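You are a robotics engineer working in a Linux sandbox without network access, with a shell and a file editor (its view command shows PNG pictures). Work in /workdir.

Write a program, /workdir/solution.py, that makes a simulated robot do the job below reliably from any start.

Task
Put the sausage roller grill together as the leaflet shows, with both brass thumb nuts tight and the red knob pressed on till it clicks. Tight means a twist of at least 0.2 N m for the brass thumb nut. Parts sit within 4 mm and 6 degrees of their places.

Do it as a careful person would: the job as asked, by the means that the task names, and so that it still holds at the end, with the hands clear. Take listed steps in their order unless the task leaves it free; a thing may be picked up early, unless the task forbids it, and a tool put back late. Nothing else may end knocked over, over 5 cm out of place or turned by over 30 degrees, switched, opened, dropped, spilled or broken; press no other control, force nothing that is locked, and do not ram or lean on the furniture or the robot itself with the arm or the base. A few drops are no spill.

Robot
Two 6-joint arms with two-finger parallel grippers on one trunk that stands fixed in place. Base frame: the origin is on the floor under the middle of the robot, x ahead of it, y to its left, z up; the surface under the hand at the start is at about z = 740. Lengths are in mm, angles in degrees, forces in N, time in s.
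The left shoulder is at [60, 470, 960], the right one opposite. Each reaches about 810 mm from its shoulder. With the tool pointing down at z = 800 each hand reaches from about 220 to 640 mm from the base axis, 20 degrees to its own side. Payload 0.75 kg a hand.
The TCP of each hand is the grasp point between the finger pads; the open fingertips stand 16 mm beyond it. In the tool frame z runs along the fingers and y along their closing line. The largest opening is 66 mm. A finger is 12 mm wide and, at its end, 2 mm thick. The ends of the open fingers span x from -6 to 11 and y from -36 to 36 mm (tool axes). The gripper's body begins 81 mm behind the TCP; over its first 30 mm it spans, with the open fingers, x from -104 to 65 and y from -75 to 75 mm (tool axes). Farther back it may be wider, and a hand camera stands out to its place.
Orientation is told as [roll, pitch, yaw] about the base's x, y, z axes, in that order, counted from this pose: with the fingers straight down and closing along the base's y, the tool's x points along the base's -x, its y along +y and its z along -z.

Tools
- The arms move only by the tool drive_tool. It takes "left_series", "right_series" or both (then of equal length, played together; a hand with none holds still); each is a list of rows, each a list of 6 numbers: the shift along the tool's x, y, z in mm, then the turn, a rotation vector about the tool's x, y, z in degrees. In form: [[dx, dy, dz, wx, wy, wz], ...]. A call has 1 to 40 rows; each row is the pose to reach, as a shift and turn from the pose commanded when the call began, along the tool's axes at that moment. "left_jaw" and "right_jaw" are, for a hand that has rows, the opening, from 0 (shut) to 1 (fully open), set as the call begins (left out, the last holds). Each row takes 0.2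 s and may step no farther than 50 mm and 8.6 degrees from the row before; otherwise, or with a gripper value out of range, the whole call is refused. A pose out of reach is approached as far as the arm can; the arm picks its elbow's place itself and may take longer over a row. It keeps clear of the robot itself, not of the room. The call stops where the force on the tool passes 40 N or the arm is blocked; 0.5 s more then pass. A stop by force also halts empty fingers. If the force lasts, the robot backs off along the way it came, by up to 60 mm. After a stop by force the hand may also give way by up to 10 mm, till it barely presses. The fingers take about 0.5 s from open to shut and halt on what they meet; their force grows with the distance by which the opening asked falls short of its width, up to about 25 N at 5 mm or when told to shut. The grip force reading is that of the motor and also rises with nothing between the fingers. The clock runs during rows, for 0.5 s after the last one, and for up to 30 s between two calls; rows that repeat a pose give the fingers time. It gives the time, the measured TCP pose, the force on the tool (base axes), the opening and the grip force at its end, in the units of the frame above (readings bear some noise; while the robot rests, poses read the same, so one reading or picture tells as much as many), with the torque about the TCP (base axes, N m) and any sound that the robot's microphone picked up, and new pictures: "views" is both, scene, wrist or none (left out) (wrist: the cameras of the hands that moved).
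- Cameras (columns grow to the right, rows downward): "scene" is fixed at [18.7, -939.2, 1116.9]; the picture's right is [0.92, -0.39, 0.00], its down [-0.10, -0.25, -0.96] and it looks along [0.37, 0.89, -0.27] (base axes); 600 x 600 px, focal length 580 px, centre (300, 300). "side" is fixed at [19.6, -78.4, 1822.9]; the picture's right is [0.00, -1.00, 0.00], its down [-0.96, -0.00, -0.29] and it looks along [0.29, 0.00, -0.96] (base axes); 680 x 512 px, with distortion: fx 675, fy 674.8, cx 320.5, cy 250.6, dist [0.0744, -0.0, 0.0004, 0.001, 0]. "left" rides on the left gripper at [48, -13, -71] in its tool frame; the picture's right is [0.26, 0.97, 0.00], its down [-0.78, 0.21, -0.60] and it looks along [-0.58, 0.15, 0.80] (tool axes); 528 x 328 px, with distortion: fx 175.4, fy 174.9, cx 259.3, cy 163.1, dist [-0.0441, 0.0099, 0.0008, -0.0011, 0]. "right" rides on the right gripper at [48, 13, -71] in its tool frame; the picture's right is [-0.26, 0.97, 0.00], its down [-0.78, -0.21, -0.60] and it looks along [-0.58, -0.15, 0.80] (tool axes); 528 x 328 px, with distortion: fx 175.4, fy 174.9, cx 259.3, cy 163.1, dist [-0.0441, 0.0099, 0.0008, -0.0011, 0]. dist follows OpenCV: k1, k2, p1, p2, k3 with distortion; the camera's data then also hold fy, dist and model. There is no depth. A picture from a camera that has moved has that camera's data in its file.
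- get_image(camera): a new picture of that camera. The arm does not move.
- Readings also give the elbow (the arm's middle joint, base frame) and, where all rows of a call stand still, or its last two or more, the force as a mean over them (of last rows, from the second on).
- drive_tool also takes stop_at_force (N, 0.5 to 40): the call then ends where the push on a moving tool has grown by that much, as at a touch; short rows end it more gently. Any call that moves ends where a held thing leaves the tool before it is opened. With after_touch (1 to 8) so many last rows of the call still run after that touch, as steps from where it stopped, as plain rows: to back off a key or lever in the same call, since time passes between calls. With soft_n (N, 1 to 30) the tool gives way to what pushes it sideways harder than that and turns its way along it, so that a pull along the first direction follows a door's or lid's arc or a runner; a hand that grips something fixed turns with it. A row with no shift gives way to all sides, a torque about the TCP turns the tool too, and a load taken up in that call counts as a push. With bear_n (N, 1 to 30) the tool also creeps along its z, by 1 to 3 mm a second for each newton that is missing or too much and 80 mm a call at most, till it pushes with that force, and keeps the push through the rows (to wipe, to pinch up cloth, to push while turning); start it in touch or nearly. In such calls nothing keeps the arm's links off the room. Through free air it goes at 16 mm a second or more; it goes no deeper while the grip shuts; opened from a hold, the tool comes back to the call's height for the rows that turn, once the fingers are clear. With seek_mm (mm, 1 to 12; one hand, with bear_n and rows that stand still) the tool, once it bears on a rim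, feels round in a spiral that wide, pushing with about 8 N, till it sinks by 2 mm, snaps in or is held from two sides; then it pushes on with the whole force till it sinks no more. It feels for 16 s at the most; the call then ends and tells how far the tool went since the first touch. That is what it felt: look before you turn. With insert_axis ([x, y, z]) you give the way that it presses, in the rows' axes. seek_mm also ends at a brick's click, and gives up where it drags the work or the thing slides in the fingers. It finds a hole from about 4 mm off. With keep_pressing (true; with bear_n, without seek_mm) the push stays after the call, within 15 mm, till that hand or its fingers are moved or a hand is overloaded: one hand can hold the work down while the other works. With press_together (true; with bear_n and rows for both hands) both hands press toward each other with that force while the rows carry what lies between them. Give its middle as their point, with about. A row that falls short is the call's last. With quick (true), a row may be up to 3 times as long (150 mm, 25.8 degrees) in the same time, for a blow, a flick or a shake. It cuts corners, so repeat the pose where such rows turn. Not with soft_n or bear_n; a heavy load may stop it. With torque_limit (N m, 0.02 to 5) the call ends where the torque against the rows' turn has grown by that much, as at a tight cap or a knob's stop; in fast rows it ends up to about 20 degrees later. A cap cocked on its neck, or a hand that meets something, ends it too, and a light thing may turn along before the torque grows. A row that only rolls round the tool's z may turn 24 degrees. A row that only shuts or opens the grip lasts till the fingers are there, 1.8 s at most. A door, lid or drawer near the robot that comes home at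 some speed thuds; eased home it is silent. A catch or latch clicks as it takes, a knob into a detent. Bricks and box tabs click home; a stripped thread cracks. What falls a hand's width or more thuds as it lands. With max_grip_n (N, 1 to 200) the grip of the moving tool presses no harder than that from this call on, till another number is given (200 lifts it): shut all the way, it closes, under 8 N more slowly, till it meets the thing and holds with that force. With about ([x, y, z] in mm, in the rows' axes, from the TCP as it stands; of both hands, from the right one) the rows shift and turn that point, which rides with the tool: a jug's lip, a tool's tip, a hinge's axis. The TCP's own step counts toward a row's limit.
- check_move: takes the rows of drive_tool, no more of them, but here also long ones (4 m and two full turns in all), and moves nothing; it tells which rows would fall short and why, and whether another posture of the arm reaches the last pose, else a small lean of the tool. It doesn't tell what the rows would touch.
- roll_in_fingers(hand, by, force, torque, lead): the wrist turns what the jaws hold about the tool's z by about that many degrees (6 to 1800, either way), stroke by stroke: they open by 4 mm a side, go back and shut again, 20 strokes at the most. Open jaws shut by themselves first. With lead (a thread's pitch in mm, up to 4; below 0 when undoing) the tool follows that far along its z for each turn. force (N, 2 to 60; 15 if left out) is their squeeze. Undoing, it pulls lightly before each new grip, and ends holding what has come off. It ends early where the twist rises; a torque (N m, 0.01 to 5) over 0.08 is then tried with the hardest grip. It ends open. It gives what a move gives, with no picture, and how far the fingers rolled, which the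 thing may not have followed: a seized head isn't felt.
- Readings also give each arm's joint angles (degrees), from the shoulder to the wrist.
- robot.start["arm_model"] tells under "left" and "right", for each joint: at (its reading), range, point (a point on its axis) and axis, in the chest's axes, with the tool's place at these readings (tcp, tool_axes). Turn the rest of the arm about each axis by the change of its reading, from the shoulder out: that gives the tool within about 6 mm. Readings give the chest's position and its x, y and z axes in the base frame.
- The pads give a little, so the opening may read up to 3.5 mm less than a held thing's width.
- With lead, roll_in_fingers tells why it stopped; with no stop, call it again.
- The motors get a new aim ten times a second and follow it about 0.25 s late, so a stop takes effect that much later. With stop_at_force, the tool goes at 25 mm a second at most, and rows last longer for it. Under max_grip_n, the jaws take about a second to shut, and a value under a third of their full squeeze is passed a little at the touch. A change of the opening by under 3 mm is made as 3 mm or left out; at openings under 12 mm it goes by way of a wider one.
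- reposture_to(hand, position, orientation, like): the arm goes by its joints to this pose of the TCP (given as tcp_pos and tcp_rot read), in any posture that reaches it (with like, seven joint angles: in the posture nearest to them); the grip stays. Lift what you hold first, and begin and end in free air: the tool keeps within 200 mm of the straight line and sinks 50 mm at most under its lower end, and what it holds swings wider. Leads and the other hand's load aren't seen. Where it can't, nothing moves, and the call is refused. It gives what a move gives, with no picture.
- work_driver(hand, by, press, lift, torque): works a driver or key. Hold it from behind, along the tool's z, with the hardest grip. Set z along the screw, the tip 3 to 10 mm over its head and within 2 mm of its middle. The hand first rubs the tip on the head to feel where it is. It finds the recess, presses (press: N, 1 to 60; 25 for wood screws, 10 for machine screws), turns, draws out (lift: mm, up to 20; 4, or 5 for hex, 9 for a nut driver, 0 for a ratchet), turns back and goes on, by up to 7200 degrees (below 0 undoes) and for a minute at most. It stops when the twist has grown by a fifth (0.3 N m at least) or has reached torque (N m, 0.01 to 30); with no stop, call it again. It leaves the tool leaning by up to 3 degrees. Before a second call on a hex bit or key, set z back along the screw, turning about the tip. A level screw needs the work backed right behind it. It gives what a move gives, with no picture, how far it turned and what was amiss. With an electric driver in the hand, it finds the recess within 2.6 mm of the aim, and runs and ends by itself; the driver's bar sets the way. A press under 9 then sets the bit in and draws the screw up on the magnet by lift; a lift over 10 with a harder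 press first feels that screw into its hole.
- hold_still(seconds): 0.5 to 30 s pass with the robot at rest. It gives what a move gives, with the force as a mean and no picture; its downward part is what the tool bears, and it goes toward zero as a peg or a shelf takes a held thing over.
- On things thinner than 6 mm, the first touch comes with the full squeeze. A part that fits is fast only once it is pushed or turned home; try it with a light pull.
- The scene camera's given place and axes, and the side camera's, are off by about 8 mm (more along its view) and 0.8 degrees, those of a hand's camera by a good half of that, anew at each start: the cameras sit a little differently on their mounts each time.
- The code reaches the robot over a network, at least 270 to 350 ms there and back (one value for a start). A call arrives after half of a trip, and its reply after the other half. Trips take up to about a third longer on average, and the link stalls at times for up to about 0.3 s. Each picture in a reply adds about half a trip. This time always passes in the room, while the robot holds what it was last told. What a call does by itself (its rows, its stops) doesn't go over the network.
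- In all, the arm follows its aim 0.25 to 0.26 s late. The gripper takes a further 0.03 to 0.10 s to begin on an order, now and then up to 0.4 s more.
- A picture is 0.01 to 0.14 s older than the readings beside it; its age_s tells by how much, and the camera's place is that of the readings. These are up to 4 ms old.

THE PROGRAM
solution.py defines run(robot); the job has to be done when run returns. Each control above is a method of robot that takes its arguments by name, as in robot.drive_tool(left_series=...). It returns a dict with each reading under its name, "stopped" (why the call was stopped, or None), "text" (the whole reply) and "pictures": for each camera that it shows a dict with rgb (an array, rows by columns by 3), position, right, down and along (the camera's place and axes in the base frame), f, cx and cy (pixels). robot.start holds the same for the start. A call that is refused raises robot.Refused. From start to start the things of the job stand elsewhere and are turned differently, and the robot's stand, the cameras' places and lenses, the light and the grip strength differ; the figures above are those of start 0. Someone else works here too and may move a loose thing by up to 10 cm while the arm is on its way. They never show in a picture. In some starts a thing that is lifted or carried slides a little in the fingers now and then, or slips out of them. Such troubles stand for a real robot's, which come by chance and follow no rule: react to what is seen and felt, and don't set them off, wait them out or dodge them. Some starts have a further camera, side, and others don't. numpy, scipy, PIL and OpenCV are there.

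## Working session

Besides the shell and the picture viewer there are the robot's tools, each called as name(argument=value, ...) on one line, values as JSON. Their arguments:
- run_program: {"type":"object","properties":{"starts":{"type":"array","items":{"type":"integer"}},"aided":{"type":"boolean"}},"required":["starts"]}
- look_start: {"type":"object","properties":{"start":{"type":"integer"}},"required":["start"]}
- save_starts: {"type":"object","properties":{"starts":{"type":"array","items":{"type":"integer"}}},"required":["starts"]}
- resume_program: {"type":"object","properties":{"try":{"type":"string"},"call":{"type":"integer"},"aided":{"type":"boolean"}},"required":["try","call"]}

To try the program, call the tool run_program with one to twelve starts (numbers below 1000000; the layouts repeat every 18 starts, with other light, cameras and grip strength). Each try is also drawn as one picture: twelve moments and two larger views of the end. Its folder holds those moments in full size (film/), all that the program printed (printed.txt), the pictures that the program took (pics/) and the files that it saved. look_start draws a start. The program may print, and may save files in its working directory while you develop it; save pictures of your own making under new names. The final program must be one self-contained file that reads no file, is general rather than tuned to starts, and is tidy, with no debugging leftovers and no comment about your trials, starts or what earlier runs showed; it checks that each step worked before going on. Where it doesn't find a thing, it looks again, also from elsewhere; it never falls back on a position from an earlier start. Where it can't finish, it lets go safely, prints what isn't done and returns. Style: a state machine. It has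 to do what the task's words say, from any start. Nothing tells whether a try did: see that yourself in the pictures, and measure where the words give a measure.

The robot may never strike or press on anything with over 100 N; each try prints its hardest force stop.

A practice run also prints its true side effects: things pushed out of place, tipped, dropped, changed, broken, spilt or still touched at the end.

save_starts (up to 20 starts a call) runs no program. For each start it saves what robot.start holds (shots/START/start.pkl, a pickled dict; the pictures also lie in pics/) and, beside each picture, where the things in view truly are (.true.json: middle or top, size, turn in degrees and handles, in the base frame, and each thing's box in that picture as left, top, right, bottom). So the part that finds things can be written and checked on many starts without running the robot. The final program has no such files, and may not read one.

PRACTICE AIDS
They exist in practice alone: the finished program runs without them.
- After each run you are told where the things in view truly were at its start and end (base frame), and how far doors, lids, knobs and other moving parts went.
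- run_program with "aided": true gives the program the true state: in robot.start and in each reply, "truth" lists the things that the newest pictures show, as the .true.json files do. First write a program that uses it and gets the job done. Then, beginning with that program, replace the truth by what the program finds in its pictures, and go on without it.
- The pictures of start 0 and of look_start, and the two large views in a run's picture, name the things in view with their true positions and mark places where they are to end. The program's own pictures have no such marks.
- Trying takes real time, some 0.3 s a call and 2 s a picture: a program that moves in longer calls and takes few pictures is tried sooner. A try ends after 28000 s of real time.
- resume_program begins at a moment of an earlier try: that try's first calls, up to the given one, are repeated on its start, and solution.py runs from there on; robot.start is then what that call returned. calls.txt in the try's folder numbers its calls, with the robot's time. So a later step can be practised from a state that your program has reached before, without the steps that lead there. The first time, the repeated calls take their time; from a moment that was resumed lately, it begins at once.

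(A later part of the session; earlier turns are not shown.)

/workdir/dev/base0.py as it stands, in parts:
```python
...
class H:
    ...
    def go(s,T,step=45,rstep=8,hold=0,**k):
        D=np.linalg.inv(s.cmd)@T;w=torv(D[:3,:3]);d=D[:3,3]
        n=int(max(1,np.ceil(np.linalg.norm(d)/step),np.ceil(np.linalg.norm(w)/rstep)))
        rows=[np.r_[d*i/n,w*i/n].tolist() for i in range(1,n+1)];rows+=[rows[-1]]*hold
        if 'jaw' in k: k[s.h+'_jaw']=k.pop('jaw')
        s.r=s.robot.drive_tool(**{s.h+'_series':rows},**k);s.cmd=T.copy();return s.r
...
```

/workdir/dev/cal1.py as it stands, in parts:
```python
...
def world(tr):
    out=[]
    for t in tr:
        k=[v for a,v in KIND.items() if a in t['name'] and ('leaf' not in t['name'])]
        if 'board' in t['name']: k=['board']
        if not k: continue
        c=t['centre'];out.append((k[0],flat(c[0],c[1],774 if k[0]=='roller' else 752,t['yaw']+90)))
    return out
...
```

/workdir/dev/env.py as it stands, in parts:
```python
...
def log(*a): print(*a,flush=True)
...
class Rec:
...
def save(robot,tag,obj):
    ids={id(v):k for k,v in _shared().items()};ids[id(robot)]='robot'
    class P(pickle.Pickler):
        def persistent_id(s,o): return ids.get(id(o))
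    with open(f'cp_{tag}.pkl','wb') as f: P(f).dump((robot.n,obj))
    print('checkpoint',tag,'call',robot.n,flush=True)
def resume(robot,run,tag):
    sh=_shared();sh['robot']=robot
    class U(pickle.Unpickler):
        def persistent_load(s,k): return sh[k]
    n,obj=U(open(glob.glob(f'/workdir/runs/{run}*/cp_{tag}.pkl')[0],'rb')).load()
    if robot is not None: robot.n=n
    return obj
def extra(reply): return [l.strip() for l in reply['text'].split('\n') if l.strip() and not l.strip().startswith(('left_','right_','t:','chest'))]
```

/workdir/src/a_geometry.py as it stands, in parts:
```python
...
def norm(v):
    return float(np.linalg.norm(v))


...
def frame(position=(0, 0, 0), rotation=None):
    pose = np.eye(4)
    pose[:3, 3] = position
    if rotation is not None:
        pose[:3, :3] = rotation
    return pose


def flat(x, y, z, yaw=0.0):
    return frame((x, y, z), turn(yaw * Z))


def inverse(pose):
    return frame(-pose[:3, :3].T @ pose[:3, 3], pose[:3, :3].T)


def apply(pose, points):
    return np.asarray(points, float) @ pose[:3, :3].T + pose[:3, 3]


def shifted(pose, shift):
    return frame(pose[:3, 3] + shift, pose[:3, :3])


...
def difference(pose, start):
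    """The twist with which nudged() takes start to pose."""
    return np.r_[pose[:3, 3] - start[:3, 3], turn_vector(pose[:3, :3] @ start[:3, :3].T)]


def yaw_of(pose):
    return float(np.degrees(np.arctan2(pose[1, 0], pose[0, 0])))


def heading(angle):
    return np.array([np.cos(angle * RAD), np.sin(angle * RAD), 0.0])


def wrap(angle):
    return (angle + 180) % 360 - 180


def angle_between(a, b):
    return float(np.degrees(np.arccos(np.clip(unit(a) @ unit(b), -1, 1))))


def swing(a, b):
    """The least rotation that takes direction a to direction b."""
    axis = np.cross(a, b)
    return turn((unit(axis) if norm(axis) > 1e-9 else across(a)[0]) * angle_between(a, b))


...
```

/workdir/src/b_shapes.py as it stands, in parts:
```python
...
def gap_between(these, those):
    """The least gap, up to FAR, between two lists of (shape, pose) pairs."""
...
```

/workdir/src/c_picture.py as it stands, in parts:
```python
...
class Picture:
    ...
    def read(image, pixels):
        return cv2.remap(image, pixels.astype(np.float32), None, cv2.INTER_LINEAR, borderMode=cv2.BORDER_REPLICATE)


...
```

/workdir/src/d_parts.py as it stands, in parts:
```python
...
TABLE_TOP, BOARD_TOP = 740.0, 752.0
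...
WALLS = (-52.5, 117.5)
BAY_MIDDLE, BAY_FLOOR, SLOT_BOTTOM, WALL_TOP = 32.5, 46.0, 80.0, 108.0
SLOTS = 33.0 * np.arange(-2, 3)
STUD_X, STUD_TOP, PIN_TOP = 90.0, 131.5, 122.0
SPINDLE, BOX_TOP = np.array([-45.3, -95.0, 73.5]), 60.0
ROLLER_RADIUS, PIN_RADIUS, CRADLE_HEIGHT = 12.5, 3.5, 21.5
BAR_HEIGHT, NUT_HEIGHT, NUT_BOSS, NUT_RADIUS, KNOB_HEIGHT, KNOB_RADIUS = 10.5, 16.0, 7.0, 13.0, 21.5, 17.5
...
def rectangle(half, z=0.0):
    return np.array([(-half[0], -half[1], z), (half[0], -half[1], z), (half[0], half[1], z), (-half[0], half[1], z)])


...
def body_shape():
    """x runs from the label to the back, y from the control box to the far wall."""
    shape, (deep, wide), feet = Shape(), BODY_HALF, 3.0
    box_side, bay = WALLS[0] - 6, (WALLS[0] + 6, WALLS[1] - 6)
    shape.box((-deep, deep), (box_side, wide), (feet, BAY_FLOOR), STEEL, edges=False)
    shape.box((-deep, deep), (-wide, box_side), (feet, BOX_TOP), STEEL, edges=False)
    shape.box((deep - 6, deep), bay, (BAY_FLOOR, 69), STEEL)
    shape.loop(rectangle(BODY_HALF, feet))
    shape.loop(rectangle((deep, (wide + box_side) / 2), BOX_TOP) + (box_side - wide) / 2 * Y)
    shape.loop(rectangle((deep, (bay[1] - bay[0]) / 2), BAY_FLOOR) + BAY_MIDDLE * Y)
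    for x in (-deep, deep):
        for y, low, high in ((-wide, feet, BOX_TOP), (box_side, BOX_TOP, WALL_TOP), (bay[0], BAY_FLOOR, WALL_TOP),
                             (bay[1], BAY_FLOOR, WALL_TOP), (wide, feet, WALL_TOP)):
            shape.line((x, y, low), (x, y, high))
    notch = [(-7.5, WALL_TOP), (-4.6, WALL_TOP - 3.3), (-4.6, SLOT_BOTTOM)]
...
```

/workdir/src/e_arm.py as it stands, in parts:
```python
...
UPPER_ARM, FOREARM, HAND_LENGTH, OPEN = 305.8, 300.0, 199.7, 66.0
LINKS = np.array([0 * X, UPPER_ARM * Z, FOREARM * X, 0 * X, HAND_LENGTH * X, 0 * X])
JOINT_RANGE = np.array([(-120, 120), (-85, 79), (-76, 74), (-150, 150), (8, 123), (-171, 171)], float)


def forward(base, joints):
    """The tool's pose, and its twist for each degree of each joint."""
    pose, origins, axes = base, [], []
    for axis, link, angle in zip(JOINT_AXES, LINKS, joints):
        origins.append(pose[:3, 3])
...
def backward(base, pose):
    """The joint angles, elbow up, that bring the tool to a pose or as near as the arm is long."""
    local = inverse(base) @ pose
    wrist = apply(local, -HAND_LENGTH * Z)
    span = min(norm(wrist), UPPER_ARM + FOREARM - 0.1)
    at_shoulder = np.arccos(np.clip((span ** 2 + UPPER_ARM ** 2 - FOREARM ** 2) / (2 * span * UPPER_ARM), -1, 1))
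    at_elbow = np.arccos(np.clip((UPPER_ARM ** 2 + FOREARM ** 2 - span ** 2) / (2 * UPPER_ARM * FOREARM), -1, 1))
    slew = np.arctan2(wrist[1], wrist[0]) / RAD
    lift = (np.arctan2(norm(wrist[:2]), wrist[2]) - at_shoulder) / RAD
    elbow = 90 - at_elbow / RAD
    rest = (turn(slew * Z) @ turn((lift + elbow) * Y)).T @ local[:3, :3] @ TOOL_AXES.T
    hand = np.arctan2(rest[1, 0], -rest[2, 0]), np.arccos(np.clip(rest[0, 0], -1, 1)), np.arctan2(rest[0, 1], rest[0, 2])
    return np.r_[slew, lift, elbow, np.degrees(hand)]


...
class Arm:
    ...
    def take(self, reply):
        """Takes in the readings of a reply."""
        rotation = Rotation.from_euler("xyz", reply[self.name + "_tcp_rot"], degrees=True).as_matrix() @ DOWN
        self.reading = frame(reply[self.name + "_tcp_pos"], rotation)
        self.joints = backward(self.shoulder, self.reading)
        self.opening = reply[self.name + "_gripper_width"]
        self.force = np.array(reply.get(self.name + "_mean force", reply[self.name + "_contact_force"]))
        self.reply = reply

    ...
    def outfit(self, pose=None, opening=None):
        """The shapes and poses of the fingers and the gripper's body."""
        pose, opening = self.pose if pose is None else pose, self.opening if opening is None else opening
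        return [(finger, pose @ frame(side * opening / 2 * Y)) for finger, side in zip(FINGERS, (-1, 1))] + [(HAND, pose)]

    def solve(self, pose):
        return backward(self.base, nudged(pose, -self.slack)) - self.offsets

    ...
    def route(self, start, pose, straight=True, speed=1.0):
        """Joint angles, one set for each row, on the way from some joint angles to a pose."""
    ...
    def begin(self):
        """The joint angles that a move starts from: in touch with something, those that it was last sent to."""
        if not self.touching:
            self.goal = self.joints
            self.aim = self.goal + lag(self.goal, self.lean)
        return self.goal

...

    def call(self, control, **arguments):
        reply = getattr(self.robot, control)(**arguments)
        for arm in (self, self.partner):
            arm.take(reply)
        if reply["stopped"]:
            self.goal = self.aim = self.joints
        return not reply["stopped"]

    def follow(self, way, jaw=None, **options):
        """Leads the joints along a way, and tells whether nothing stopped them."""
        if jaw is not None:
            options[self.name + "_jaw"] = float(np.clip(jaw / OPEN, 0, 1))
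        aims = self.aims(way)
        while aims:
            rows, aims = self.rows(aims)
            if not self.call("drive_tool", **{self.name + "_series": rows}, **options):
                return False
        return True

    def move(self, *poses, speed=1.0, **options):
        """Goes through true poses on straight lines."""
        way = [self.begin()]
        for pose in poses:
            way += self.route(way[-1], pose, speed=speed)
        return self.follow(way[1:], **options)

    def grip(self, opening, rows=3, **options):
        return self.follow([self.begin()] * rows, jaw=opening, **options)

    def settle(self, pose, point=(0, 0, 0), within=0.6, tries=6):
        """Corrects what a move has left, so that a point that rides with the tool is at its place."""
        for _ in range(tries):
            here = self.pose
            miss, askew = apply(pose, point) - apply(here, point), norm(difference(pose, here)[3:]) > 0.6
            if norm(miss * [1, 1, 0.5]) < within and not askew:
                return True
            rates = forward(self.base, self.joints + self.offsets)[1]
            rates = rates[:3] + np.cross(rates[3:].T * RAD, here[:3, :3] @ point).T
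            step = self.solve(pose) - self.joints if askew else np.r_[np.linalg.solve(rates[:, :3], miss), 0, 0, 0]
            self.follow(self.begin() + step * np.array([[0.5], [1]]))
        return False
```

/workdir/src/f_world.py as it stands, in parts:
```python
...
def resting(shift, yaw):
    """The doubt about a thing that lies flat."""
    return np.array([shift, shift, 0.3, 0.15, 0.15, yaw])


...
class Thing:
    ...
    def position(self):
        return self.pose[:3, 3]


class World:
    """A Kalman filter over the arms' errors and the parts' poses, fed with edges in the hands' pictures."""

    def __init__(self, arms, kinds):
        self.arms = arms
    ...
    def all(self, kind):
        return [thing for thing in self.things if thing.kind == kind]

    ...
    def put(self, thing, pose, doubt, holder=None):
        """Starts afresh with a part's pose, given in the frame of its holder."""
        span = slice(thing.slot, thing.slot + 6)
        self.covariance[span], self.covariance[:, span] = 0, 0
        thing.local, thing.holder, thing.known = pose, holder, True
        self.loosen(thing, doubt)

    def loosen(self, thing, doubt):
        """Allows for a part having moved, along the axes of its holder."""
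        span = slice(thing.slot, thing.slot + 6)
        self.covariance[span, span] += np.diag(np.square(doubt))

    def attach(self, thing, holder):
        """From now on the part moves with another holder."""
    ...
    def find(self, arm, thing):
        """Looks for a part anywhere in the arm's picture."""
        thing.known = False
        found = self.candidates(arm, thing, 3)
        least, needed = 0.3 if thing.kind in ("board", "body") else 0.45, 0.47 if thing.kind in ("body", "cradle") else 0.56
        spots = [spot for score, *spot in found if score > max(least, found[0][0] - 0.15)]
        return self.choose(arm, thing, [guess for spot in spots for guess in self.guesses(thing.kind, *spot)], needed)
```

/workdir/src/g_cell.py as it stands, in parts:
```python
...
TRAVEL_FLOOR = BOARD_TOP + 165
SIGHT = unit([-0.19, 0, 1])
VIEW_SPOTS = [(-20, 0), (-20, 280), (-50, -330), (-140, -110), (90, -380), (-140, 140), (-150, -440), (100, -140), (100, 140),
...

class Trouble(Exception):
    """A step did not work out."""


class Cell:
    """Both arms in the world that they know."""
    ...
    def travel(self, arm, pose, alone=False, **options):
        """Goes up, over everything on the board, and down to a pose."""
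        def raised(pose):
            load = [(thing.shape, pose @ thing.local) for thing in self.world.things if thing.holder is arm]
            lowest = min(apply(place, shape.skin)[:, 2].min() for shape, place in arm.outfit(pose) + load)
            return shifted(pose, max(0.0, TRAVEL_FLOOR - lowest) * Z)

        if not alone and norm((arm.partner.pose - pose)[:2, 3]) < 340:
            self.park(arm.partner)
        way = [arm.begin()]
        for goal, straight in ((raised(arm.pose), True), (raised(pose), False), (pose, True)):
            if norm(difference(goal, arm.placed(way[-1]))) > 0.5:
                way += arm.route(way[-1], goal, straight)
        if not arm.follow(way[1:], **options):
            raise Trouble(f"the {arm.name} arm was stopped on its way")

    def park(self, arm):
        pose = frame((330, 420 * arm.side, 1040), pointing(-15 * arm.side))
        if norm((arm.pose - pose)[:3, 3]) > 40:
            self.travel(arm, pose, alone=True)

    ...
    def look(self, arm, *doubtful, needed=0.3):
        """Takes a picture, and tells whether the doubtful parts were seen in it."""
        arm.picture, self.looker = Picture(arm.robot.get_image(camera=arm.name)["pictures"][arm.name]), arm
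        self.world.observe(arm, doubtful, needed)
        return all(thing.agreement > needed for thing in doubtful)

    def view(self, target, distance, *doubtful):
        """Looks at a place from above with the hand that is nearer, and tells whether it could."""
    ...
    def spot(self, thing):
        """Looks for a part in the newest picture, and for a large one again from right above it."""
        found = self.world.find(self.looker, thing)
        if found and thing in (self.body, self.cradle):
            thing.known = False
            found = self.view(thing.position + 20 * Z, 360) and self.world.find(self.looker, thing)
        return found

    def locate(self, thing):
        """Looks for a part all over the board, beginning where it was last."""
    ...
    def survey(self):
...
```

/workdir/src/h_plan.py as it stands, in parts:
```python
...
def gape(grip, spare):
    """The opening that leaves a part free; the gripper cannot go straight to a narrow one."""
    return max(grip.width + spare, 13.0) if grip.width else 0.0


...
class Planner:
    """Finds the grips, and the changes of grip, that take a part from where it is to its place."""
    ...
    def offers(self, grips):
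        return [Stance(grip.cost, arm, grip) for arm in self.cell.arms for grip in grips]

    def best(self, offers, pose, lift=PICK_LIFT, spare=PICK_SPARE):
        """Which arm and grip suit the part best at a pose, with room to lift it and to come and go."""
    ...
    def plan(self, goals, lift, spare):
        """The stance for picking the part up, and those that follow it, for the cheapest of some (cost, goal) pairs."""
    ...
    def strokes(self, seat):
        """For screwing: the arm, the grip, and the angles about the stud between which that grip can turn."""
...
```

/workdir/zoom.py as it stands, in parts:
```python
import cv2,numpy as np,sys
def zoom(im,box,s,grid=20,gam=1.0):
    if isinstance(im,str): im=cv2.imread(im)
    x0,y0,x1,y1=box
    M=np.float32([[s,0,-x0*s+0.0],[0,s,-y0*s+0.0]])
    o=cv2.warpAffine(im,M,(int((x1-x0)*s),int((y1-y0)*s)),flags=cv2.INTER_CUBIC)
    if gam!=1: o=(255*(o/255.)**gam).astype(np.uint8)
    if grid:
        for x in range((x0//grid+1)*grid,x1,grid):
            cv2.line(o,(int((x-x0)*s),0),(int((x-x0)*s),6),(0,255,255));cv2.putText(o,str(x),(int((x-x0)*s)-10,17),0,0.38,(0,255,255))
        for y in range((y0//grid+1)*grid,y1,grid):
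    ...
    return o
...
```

```bash
cd /workdir; python3 - <<'EOF'
p='src/e_arm.py';s=open(p).read()
s=s.replace('''JOINT_RANGE = np.array([(-120, 120), (-85, 79), (-76, 74), (-150, 150), (8, 123), (-171, 171)], float)
''','''JOINT_RANGE = np.array([(-120, 120), (-85, 79), (-76, 74), (-150, 150), (8, 123), (-171, 171)], float)
LONGEST_SPAN = 602.0


class Trouble(Exception):
    """A step did not work out."""
''')
s=s.replace("span = min(norm(wrist), UPPER_ARM + FOREARM - 0.1)","span = min(norm(wrist), LONGEST_SPAN)")
a=s.index("    def call(self");
s=s[:a]+'''    def follow(self, way, jaw=None, **options):
        """Leads the joints along a way. Gives False where a limit that was asked for ended it."""
        limited = bool(options)
        if jaw is not None:
            options[self.name + "_jaw"] = float(np.clip(jaw / OPEN, 0, 1))
        aims = self.aims(way)
        while aims:
            rows, aims = self.rows(aims)
            reply = self.robot.drive_tool(**{self.name + "_series": rows}, **options)
            for arm in (self, self.partner):
                arm.take(reply)
            if reply["stopped"]:
                log('stopped:', reply["stopped"])
                self.goal = self.aim = self.joints
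                if limited and "left the tool" not in reply["stopped"]:
                    return False
                raise Trouble(reply["stopped"])
        return True

    def move(self, *poses, speed=1.0, **options):
        """Goes through true poses on straight lines."""
        way = [self.begin()]
        for pose in poses:
            way += self.route(way[-1], pose, speed=speed)
        return self.follow(way[1:], **options)

    def grip(self, opening, rows=3, **options):
        return self.follow([self.begin()] * rows, jaw=opening, **options)

    def settle(self, pose, within=(0.6, 0.6, 1.2), points=((0, 0, 0),), axes=np.eye(3), tries=6):
        """Corrects what a move has left, till some points that ride with the tool are within so much of their places."""
        for _ in range(tries):
            here = self.pose
            misses = apply(pose, points) - apply(here, points)
            spread = np.linalg.norm((misses - misses.mean(0)) @ axes / within, axis=1).max()
            askew = spread > 0.5 or norm(difference(pose, here)[3:]) > 0.6
            if np.linalg.norm(misses @ axes / within, axis=1).max() < 1 and not askew:
                return
            rates = forward(self.base, self.joints + self.offsets)[1]
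            rates = rates[:3] + np.cross(rates[3:].T * RAD, here[:3, :3] @ np.mean(points, axis=0)).T
            step = self.solve(pose) - self.joints if askew else np.r_[np.linalg.solve(rates[:, :3], misses.mean(0)), 0, 0, 0]
            self.follow(self.begin() + step * np.array([[0.5], [1]]))
'''
s=s.replace('''        self.force = np.array(reply.get(self.name + "_mean force", reply[self.name + "_contact_force"]))
''','''        self.force, self.torque = np.array(reply[self.name + "_contact_force"]), np.array(reply[self.name + "_ft_torque"])
''')
open(p,'w').write(s)
p='src/g_cell.py';s=open(p).read()
s=s.replace('''class Trouble(Exception):
    """A step did not work out."""


''','')
s=s.replace('''        if not arm.follow(way[1:], **options):
            raise Trouble(f"the {arm.name} arm was stopped on its way")
''','''        arm.follow(way[1:], **options)
''')
s=s.replace('''        """Looks for a part in the newest picture, and for a large one again from right above it."""
        found = self.world.find(self.looker, thing)
        if found and thing in (self.body, self.cradle):
            thing.known = False
            found = self.view(thing.position + 20 * Z, 360) and self.world.find(self.looker, thing)
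        return found
''','''        """Looks for a part in the newest picture, and for one that is easily misjudged again from right above it."""
        found = self.world.find(self.looker, thing)
        if found and thing.kind in SECOND_LOOK:
            thing.known = False
            found = self.view(thing.middle, SECOND_LOOK[thing.kind]) and self.world.find(self.looker, thing)
        return found
''')
s=s.replace('''SIGHT = unit''','''SECOND_LOOK = {"body": 320, "cradle": 360, "nut": 170, "knob": 190}
SIGHT = unit''')
open(p,'w').write(s)
p='src/f_world.py';s=open(p).read()
s=s.replace('''        return self.pose[:3, 3]

''','''        return self.pose[:3, 3]

    @property
    def middle(self):
        return apply(self.pose, (self.shape.low + self.shape.high) / 2)

''',1)
open(p,'w').write(s)
EOF
cat > src/i_handling.py <<'EOF'


# ---------------------------------------------------------------- picking up, passing on and putting down

IN_HAND = np.array([1.0, 0.3, 1.0, 0.7, 2.0, 0.7])


class Handler(Cell):
    """Takes parts up, and changes the grip on them."""

    def close_in(self, thing, stance):
        """From the standoff: brings the open fingers round a part and shuts them on it."""
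        arm, grip = stance.arm, stance.grip
        arm.move(thing.pose @ grip.pose @ frame(-14 * Z), speed=0.5)
        self.look(arm)
        arm.move(thing.pose @ grip.pose, speed=0.15)
        arm.settle(thing.pose @ grip.pose, within=(0.9, 0.9, 1.5), tries=3)
        tool = inverse(thing.pose) @ arm.pose
        arm.grip(0, rows=4)
        log('  gripped', thing.kind, arm.opening, difference(tool, grip.pose).round(1))
        if not -4 < arm.opening - grip.width < 2.5:
            raise Trouble(f"the grip on the {thing.kind} missed")
        closing = grip.pose[:3, 1]
        tool = frame(tool[:3, 3] - closing * (closing @ (tool - grip.pose)[:3, 3]), swing(tool[:3, 1], closing) @ tool[:3, :3])
        self.world.put(thing, inverse(tool), IN_HAND, arm)

    def pick(self, thing, stance):
        arm, grip = stance.arm, stance.grip
        thing.local = thing.local @ inverse(thing.pose) @ stance.place
        self.travel(arm, stance.place @ grip.pose @ frame(-STANDOFF * Z), jaw=gape(grip, PICK_SPARE))
        self.world.loosen(thing, resting(1.5, 1))
        seen = self.look(arm, thing)
        log(f'  at standoff {thing.agreement:.2f}/{thing.seen:.0f}', difference(thing.pose, stance.place).round(1))
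        if not seen:
            thing.known = False
            raise Trouble(f"the {thing.kind} has been moved")
        self.close_in(thing, stance)
        arm.move(shifted(arm.pose, PICK_LIFT * Z), speed=0.4)
        self.check_load(thing)

    def check_load(self, thing):
        """Sees how a part lies in the fingers by now."""
        self.world.loosen(thing, IN_HAND * [1, 0, 1, 0.5, 1, 0.5])
        before = thing.local
        self.look(thing.holder, thing)
        log(f'  load {thing.agreement:.2f}/{thing.seen:.0f}', difference(thing.local, before).round(1))

    def let_go(self, thing, opening, holder=None):
        """Opens the fingers a little and draws them back."""
        arm = thing.holder
        arm.grip(opening)
        self.world.attach(thing, holder)
        arm.move(arm.pose @ frame(-STANDOFF * Z), speed=0.5)

    def hand_over(self, thing, give, take):
        giver, taker = give.arm, take.arm
        held, wanted = give.place @ inverse(thing.local), take.place @ take.grip.pose
        self.travel(taker, shifted(wanted @ frame(-80 * Z), 90 * taker.side * Y), alone=True, jaw=take.grip.width + 24)
        self.travel(giver, shifted(held, 70 * giver.side * Y), alone=True)
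        giver.move(held)
        self.check_load(thing)
        thing.local = thing.local @ inverse(give.place) @ take.place
        taker.move(thing.pose @ take.grip.pose @ frame(-80 * Z), thing.pose @ take.grip.pose @ frame(-STANDOFF * Z))
        if not self.look(taker, thing):
            raise Trouble(f"the {thing.kind} was not seen in the other hand")
        self.close_in(thing, take)
        giver.grip(give.grip.width + 16)
        giver.move(giver.pose @ frame(-70 * Z), shifted(giver.pose @ frame(-80 * Z), 90 * giver.side * Y))
        self.check_load(thing)
        self.park(giver)

    def put_down(self, thing, stance):
        arm = stance.arm
        self.travel(arm, shifted(stance.place, 25 * Z) @ inverse(thing.local))
        self.check_load(thing)
        arm.move(shifted(stance.place, -1 * Z) @ inverse(thing.local), speed=0.15)
        arm.settle(stance.place @ inverse(thing.local), within=(1.5, 1.5, 1.5), tries=2)
        self.let_go(thing, gape(stance.grip, 12))
        self.world.put(thing, frame(np.r_[thing.position[:2], BOARD_TOP], stance.place[:3, :3]), resting(3, 2))
        thing.known = self.look(arm, thing)
EOF
cat > src/j_fitting.py <<'EOF'


# ---------------------------------------------------------------- fitting parts to the body

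# For each kind: the room to lift it, the spare opening to let it go, the heights of the rims that it has to pass,
# the points on it that have to be in line there, and the play that they have along the body's axes.
Fit = collections.namedtuple("Fit", "lift spare rims points play")
FITS = {"pan": Fit(70, 6, (WALL_TOP, LIP_TOP), rectangle((94, 77)), (1.4, 0.8, 2.5)),
        "roller": Fit(42, 4, (WALL_TOP + 10.5,), (-78 * Y, 78 * Y), (1.6, 0.45, 2.5)),
        "bar": Fit(32, 8, (STUD_TOP, PIN_TOP), (-STUD_X * X, STUD_X * X), (0.55, 0.55, 2.5)),
        "nut": Fit(14, 8, (STUD_TOP,), (0 * X,), (0.45, 0.45, 1.8)),
        "knob": Fit(18, 7, (SPINDLE[2],), (0 * X,), (0.45, 0.45, 1.8))}
NUDGES = [0 * X, 0 * X] + [size * heading(angle) for size, angle in zip((0.8, 0.8, 0.8, 1.4, 1.4, 1.4), (90, 210, 330, 270, 30, 150))]
PITCH, THREAD = 1.5, 7.5
SNUG, TIGHT = 0.15, 0.34


class Fitter(Handler):
    """Lowers parts into their places, and makes them fast."""

    def tool_for(self, thing, place):
        """The pose of the tool that has the part in it at a place on the body."""
        return self.body.pose @ place @ inverse(thing.local)

    def misses(self, thing, place):
        """How far the part's leading points are from where they would be at a place, along the body's axes."""
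        points = FITS[thing.kind].points
        return apply(inverse(self.body.pose) @ thing.pose, points) - apply(place, points)

    def steer(self, thing, place):
        """Brings the held part to a pose over the body, by sight."""
        arm, fit = thing.holder, FITS[thing.kind]
        for _ in range(4):
            arm.settle(self.tool_for(thing, place), fit.play, apply(thing.local, fit.points), self.body.pose[:3, :3])
            self.look(arm)
            log('  steer', self.misses(thing, place).round(1).tolist(), f'{thing.agreement:.2f}/{thing.seen:.0f} {self.body.agreement:.2f}/{self.body.seen:.0f}')
            if np.linalg.norm(self.misses(thing, place) / fit.play, axis=1).max() < 1.15:
                return

    def pass_rim(self, thing, place, rim):
        """Lowers the held part past a rim; where it lands on it, lifts it and tries a little aside."""
        arm, height = thing.holder, rim - place[2, 3]
        for nudge in NUDGES:
            over = shifted(place, nudge + (height + 3.5) * Z)
            arm.move(self.tool_for(thing, over), speed=0.2)
            self.steer(thing, over)
            arm.move(self.tool_for(thing, shifted(place, nudge + max(height - 9, min(height - 6.5, -1.5)) * Z)), speed=0.08)
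            self.check_load(thing)
            log('  lowered', (self.misses(thing, place) - height * Z).round(1).tolist(), arm.force)
            if self.misses(thing, place)[:, 2].max() < height - 2.5:
                return
        raise Trouble(f"the {thing.kind} would not go in")

    def insert(self, thing, stance):
        """Brings the held part to the stance's place on the body and lets it go there."""
        arm, fit, place = thing.holder, FITS[thing.kind], stance.place
        self.travel(arm, self.tool_for(thing, shifted(place, (fit.rims[0] + 26 - place[2, 3]) * Z)))
        self.check_load(thing)
        for rim in fit.rims:
            self.pass_rim(thing, place, rim)
        if self.misses(thing, place)[:, 2].max() > 1.5:
            arm.move(self.tool_for(thing, shifted(place, -1 * Z)), speed=0.15)
        log('  down', self.misses(thing, place).round(1).tolist(), arm.force)
        self.let_go(thing, gape(stance.grip, fit.spare), self.body)
        self.world.loosen(thing, (1, 1, 2.5, 1, 1, 0.7))
        self.look(arm, thing)

    def poke(self, thing, pose):
        """Brings the shut fingers to where they can push a part, and gives the stance."""
        planner = Planner(self, thing)
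        stance = planner.best(planner.offers(POKES[thing.kind]), pose, 10)
        if not stance.arm:
            raise Trouble(f"the {thing.kind} cannot be reached for pushing")
        arm, place = stance.arm, inverse(pose) @ stance.place
        log('poke', arm.name, angle_between(stance.grip.pose[:3, 2], -Z), stance.grip.pose[:3, 3])
        self.travel(arm, thing.pose @ place @ stance.grip.pose @ frame(-STANDOFF * Z), jaw=0)
        self.look(arm)
        arm.move(thing.pose @ place @ stance.grip.pose, speed=0.25)
        arm.settle(thing.pose @ place @ stance.grip.pose, within=(1.2, 1.2, 1.5), tries=3)
        return stance

    def slide_home(self, pan, seat):
        """Pushes the pan along the bay up to the lip."""
        arm = self.poke(pan, self.body.pose @ seat).arm
        ahead = self.body.pose[:3, 0]
        free = next(step for step in range(30) if gap_between(arm.outfit(shifted(arm.pose, step * ahead)), [(pan.shape, pan.pose)]) < 0.5)
        start, way = arm.pose, -self.misses(pan, seat)[:, 0].mean()
        arm.move(shifted(start, (free + way + 1) * ahead), speed=0.15)
        pushed = np.clip((arm.pose - start)[:3, 3] @ ahead - free, 0, way)
        log('  pushed', free, way, pushed, arm.force)
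        arm.move(shifted(arm.pose, -5 * ahead), shifted(arm.pose, -5 * ahead) @ frame(-STANDOFF * Z), speed=0.5)
        self.world.put(pan, shifted(pan.local, pushed * X), (3, 1, 0.3, 0.2, 0.2, 0.5), self.body)
        self.look(arm, pan)

    def press(self, knob, seat):
        """Presses the knob down with the fingertips, and tells whether it clicked."""
        arm = self.poke(knob, knob.pose).arm
        before = arm.pose
        arm.grip(0, bear_n=24, insert_axis=(arm.reading[:3, :3].T @ -Z).tolist())
        clicked = "snap" in arm.reply["text"] or "click" in arm.reply["text"]
        log('  pressed', difference(arm.pose, before).round(1), arm.force, extra(arm.reply)[1:])
        arm.move(shifted(arm.pose, 6 * Z), before @ frame(-STANDOFF * Z), speed=0.5)
        self.world.loosen(knob, (0.5, 0.5, 2.5, 0.5, 0.5, 0.5))
        self.look(arm, knob)
        return clicked

    def screw(self, nut, seat):
        """Turns a nut down its stud, stroke by stroke, and tells whether it got tight."""
        arm, grip, first, last = Planner(self, nut).strokes(self.body.pose @ seat)
        log('strokes', arm.name, angle_between(grip.pose[:3, 2], -Z), first, last)

        def tool(angle, height):
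            return self.body.pose @ seat @ flat(0, 0, height, angle) @ grip.pose

        def arc(start, end, height, lead=0.0):
            angles = np.linspace(start, end, int(abs(end - start) / 8) + 2)[1:]
            arm.begin()
            return [arm.solve(tool(angle, height + lead * (angle - start) / 360)) for angle in angles]

        def gauge():
            self.world.loosen(nut, (0.1, 0.1, 0.8, 0.2, 0.2, 0))
            self.look(arm, nut)
            return float(np.clip(self.misses(nut, seat)[0, 2], 0, THREAD + 2))

        self.travel(arm, tool(first, THREAD) @ frame(-STANDOFF * Z), jaw=38)
        height = gauge()
        arm.move(tool(first, height), speed=0.25)
        for _ in range(int(8 * 360 / (first - last)) + 2):
            height = gauge()
            arm.settle(tool(first, height), within=(0.7, 0.7, 1.5), tries=3)
            arm.grip(0, rows=4)
            w = arm.opening
            free = arm.follow(arc(first, last, height, PITCH), torque_limit=SNUG)
            angle = first + wrap(yaw_of(inverse(self.body.pose @ seat) @ arm.pose @ inverse(grip.pose)) - first + 170) - 170
            log(f'  stroke h {height:.1f} {nut.agreement:.2f} w {w} {arm.opening} to {angle:.0f}', difference(arm.pose, tool(angle, height))[:3].round(1), arm.force, arm.torque)
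            if not free:
                arm.touching = True
                for step in range(1, 13):
                    arm.follow([arm.solve(tool(angle - 3 * step, height))] * 2)
                    log('    tighten', step, difference(arm.pose, tool(angle - 3 * step, height)).round(1), arm.force, arm.torque, round(-arm.torque @ arm.reading[:3, 2], 2))
                    if arm.torque[2] > TIGHT:
                        break
                arm.touching = False
                arm.grip(38)
                arm.move(arm.pose @ frame(-STANDOFF * Z), speed=0.5)
                gauge()
                return True
            self.world.put(nut, shifted(seat, max(0, height - PITCH * (first - last) / 360) * Z), (0.3, 0.3, 0.5, 0.5, 0.5, 0.1), self.body)
            arm.grip(38)
            arm.follow(arc(last, first, nut.local[2, 3] - seat[2, 3]))
        return False
EOF
sed -i 's/^BAY_MIDDLE, BAY_FLOOR, SLOT_BOTTOM, WALL_TOP = 32.5, 46.0, 80.0, 108.0/BAY_MIDDLE, BAY_FLOOR, LIP_TOP, SLOT_BOTTOM, WALL_TOP = 32.5, 46.0, 69.0, 80.0, 108.0/; s/(BAY_FLOOR, 69), STEEL/(BAY_FLOOR, LIP_TOP), STEEL/' src/d_parts.py
cat > src/k_machine.py <<'EOF'


# ---------------------------------------------------------------- the state machine

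# A step of the leaflet: the part's seat on the body, and the (cost, shift) pairs at which it may be let go.
Step = collections.namedtuple("Step", "name kind seat releases")
KNOB_SEAT = 61.0


class Assembly(Fitter):
    """Each state is a method that gives the next state."""

    def __init__(self, robot):
        super().__init__(robot)
        self.steps, self.fitted = [], {}
        self.thing, self.stance, self.tries = None, None, 0

    @property
    def step(self):
        return self.steps[0]

    def run(self):
        state = self.take_stock
        while state:
            log('==', state.__name__, self.steps[:1] and self.step.name, self.left.reply['t'])
            try:
                state = state()
            except Trouble as trouble:
                print(f"Trouble: {trouble}")
                return

    def take_stock(self):
        self.survey()
        back = np.sign(self.body.pose[:2, 0] @ (1, 0.5))
        self.steps = [Step("the pan", "pan", frame((-1, BAY_MIDDLE, BAY_FLOOR)), ((0, -1.5 * X), (2, -29 * X), (3, -59 * X)))]
        self.steps += [Step(f"roller {number}", "roller", frame((x, BAY_MIDDLE, SLOT_BOTTOM + PIN_RADIUS)), ((0, 0 * X),))
                       for number, x in enumerate(-back * SLOTS, 1)]
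        self.steps += [Step(f"bar {number}", "bar", frame((0, y, WALL_TOP)), ((0, 0 * X),)) for number, y in enumerate(WALLS, 1)]
        self.steps += [Step(f"nut {number}", "nut", frame((-STUD_X, y, WALL_TOP + BAR_HEIGHT)), ((0, THREAD * Z),))
                       for number, y in enumerate(WALLS, 1)]
        self.steps += [Step("the knob", "knob", frame((*SPINDLE[:2], KNOB_SEAT)), ((0, 2 * Z), (2, 8 * Z)))]
        if ONLY: self.steps = [s for s in self.steps if s.name in ONLY or s.kind in ONLY]
        return self.choose

    def choose(self):
        if not self.steps:
            return self.withdraw
        save(self.left.robot, self.step.name.replace(' ', ''), self)
        loose = [thing for thing in self.world.all(self.step.kind) if thing not in self.fitted]
        self.thing, self.tries = min(loose, key=lambda thing: norm(thing.position - apply(self.body.pose, self.step.seat[:3, 3]))), 0
        return self.fetch

    def fetch(self):
        thing, fit = self.thing, FITS[self.step.kind]
        if not thing.known:
            self.locate(thing)
        goals = [(cost, self.body.pose @ shifted(self.step.seat, shift)) for cost, shift in self.step.releases]
        pick, *changes, place = Planner(self, thing).plan(goals, fit.lift, fit.spare)
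        log('plan', [(s.arm.name[0], round(angle_between((s.place @ s.grip.pose)[:3, 2], -Z)), s.grip.pose[:3, 3].round().tolist()) for s in (pick, *changes, place) if s])
        self.stance = place and place._replace(place=inverse(self.body.pose) @ place.place)
        self.pick(thing, pick)
        if not place:
            self.put_down(thing, *changes)
            return self.fetch
        if changes:
            self.hand_over(thing, *changes)
        return self.fit

    def fit(self):
        self.insert(self.thing, self.stance)
        log('  released', self.misses(self.thing, self.stance.place).round(1).tolist(), f'{self.thing.agreement:.2f}/{self.thing.seen:.0f}')
        save(self.left.robot, self.step.name.replace(' ', '') + 'in', self)
        return self.fasten

    def fasten(self):
        thing, seat = self.thing, self.step.seat
        if thing.kind == "pan" and self.misses(thing, seat)[:, 0].mean() < -2.2:
            self.slide_home(thing, seat)
        elif thing.kind == "nut":
            self.screw(thing, seat)
        elif thing.kind == "knob":
            self.press(thing, seat)
        return self.check

    def check(self):
        log('  checked', (self.thing.local[:3, 3] - self.step.seat[:3, 3]).round(1), f'{self.thing.agreement:.2f}/{self.thing.seen:.0f}')
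        self.fitted[self.thing] = self.steps.pop(0)
        return self.choose

    def withdraw(self):
        for arm in self.arms:
            self.park(arm)
        return None


def run(robot):
    Assembly(robot).run()
EOF
cat >> dev/env.py <<'EOF'
ONLY=[]
def run(robot): Assembly(Rec(robot)).run()
def go_on(robot,run,tag,state,patch=None):
    robot=Rec(robot);A=resume(robot,run,tag)
    if patch: patch(A)
    A.take_stock=getattr(A,state);A.run()
EOF
cat > solution.py <<'EOF'
import sys;sys.path.insert(0,'/workdir/dev')
from env import *
EOF
```

```text
(no output)
```

run_program(starts=[33])

```text
start 33: the program ran to its end; ended at 1174 s after 665 calls; force stops 0; side effects: none; picture: runs/022_start33/film.png
truly, at the start (base frame, mm): roller grill body middle [470.0, -111.0, 818.0], turned -90.0 degrees; grease pan middle [498.0, -345.0, 762.0], turned -90.0 degrees; steel roller middle [345.0, 165.0, 774.0], turned -90.0 degrees; steel roller middle [403.0, 165.0, 774.0], turned -90.0 degrees; steel roller middle [461.0, 165.0, 774.0], turned -90.0 degrees; steel roller middle [519.0, 165.0, 774.0], turned -90.0 degrees; steel roller middle [577.0, 165.0, 774.0], turned -90.0 degrees; black keeper bar middle [500.0, -462.0, 757.0], turned -90.0 degrees; black keeper bar middle [500.0, -512.0, 757.0], turned -90.0 degrees; brass thumb nut middle [306.0, -206.0, 760.0], turned -54.0 degrees; brass thumb nut middle [339.0, -498.0, 760.0], turned -157.0 degrees; red heat knob middle [320.0, -426.0, 763.0], turned -163.0 degrees; roller cradle middle [460.0, 165.0, 764.0], turned -90.0 degrees; blue prep board middle [460.0, -110.0, 746.0], turned -90.0 degrees
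truly, at the end (base frame, mm): roller grill body middle [470.0, -110.0, 818.0], turned -90.0 degrees; grease pan middle [457.0, -77.0, 808.0], turned -90.0 degrees; steel roller middle [438.0, -77.0, 836.0], turned 90.0 degrees; steel roller middle [471.0, -77.0, 836.0], turned -90.0 degrees; steel roller middle [503.0, -76.0, 836.0], turned -90.0 degrees; steel roller middle [535.0, -77.0, 836.0], turned -90.0 degrees; steel roller middle [404.0, -79.0, 836.0], turned -90.0 degrees; black keeper bar middle [471.0, -162.0, 865.0], turned -90.0 degrees; black keeper bar middle [470.0, 7.0, 865.0], turned 90.0 degrees; brass thumb nut middle [380.0, -163.0, 879.0], turned -104.0 degrees; brass thumb nut middle [380.0, 7.0, 879.0], turned 141.0 degrees; red heat knob middle [425.0, -205.0, 826.0], turned -83.0 degrees; roller cradle middle [457.0, 165.0, 764.0], turned -90.0 degrees; blue prep board middle [460.0, -110.0, 746.0], turned -90.0 degrees
5 0.05]
  stroke h 2.8 0.53 w 25.5 25.5 to -222 [-0.5  0.4 -2.8] [-7.1  7.8  1.1] [ 0.02 -0.22  0.  ]
  stroke h 1.8 0.57 w 25.5 25.5 to -222 [-0.8  0.6 -2.4] [-3.   3.4  7.3] [-0.03 -0.15  0.01]
  stroke h 0.9 0.52 w 25.5 25.5 to -222 [ 1.8 -1.5  2.2] [ 3.6 -6.8  5.3] [0.08 0.21 0.07]
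stopped: stopped in row 6 (left hand): the torque grew by the amount asked; the commanded pose is now the measured one
  stroke h 0.2 0.53 w 25.5 25.2 to -213 [ 1.  -0.9 -2. ] [-4.4  5.3 -0.5] [ 0.08 -0.2  -0.07]
    tighten 1 [ 0.8 -0.8 -1.5 -0.2 -0.1  0.6] [ -4.7   7.  -20.3] [-0.18 -0.19  0.  ] 0.02
    tighten 2 [ 0.9 -0.8 -1.4 -0.2 -0.2  0.9] [ -0.4   0.  -17.1] [ 0.   -0.1   0.04] 0.04
    tighten 3 [ 0.9 -0.9 -1.4 -0.2 -0.2  0.8] [ -0.5   0.6 -18. ] [-0.12 -0.14  0.05] 0.06
    tighten 4 [ 0.9 -0.9 -1.4 -0.1 -0.2  1. ] [  8.8 -13.2 -12. ] [0.25 0.08 0.06] 0.04
    tighten 5 [ 0.6 -0.7 -0.5 -0.1 -0.1  0.7] [  5.7  -9.8 -13.4] [0.23 0.05 0.08] 0.06
    tighten 6 [ 0.6 -0.7 -0.5 -0.1 -0.1  0.6] [  7.1 -12.  -13.4] [0.24 0.06 0.06] 0.04
    tighten 7 [ 0.5 -0.7 -0.5 -0.1 -0.2  2.8] [  7.7 -12.7 -12.8] [0.19 0.09 0.05] 0.04
    tighten 8 [ 0.5 -0.7 -0.4  0.  -0.6  5.5] [  9.2 -13.9  -9.9] [-0.02  0.12  0.06] 0.06
    tighten 9 [ 0.5 -0.8 -0.5  0.  -0.6  8.3] [ 14.2 -19.3  -4.5] [0.15 0.23 0.08] 0.06
    tighten 10 [ 0.4 -0.8 -0.4  0.  -1.2 11. ] [ 14.5 -20.4  -4.3] [0.02 0.32 0.08] 0.07
    tighten 11 [ 0.4 -0.8 -0.5 -0.  -1.7 13.7] [ 15.7 -21.1  -5.6] [0.01 0.36 0.08] 0.07
    tighten 12 [ 0.3 -0.8 -0.4 -0.1 -2.3 16.6] [ 15.5 -21.8  -6.5] [-0.04  0.33  0.04] 0.03
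== check nut 2 1106.0
  checked [0.  0.1 0.1] 0.73/44
== choose the knob 1106.0
checkpoint theknob call 626
== fetch the knob 1106.0
plan [('r', 0, [1.0, 0.0, 23.0]), ('r', 0, [1.0, 0.0, 23.0])]
  at standoff 0.80/52 [-1.2  0.6 -0.  -0.  -0.  -0. ]
  gripped knob 34.8 [ 1.   0.2 -0.2  0.  -0.3  0.4]
  load 0.73/68 [-0.7 -0.1  0.4 -0.1 -0.8  0. ]
== fit the knob 1126.1
  load 0.79/68 [-0.2  0.   0.1 -0.  -0.5 -0. ]
  steer [[-1.0, -0.4, -0.3]] 0.79/68 0.65/260
  steer [[-0.4, -0.1, 0.1]] 0.79/68 0.66/253
  load 0.79/68 [-0.  0.  0. -0. -0. -0.]
  lowered [[0.0, 0.2, -8.9]] [0.5 0.6 3.7]
  down [[0.1, 0.3, -0.4]] [-7.4 -4.8  2.9]
  released [[0.3, 0.2, -1.0]] 0.84/51
checkpoint theknobin call 656
== fasten the knob 1157.9
poke right 0.0 [ 4.   0.  40.5]
  pressed [ 0.5  0.6 -0.7  0.7 -0.9  0.2] [-3.1 -2.9 17.8] []
== check the knob 1170.7
  checked [ 0.3  0.3 -0.3] 0.74/42
== choose [] 1170.7
== withdraw [] 1170.7
```

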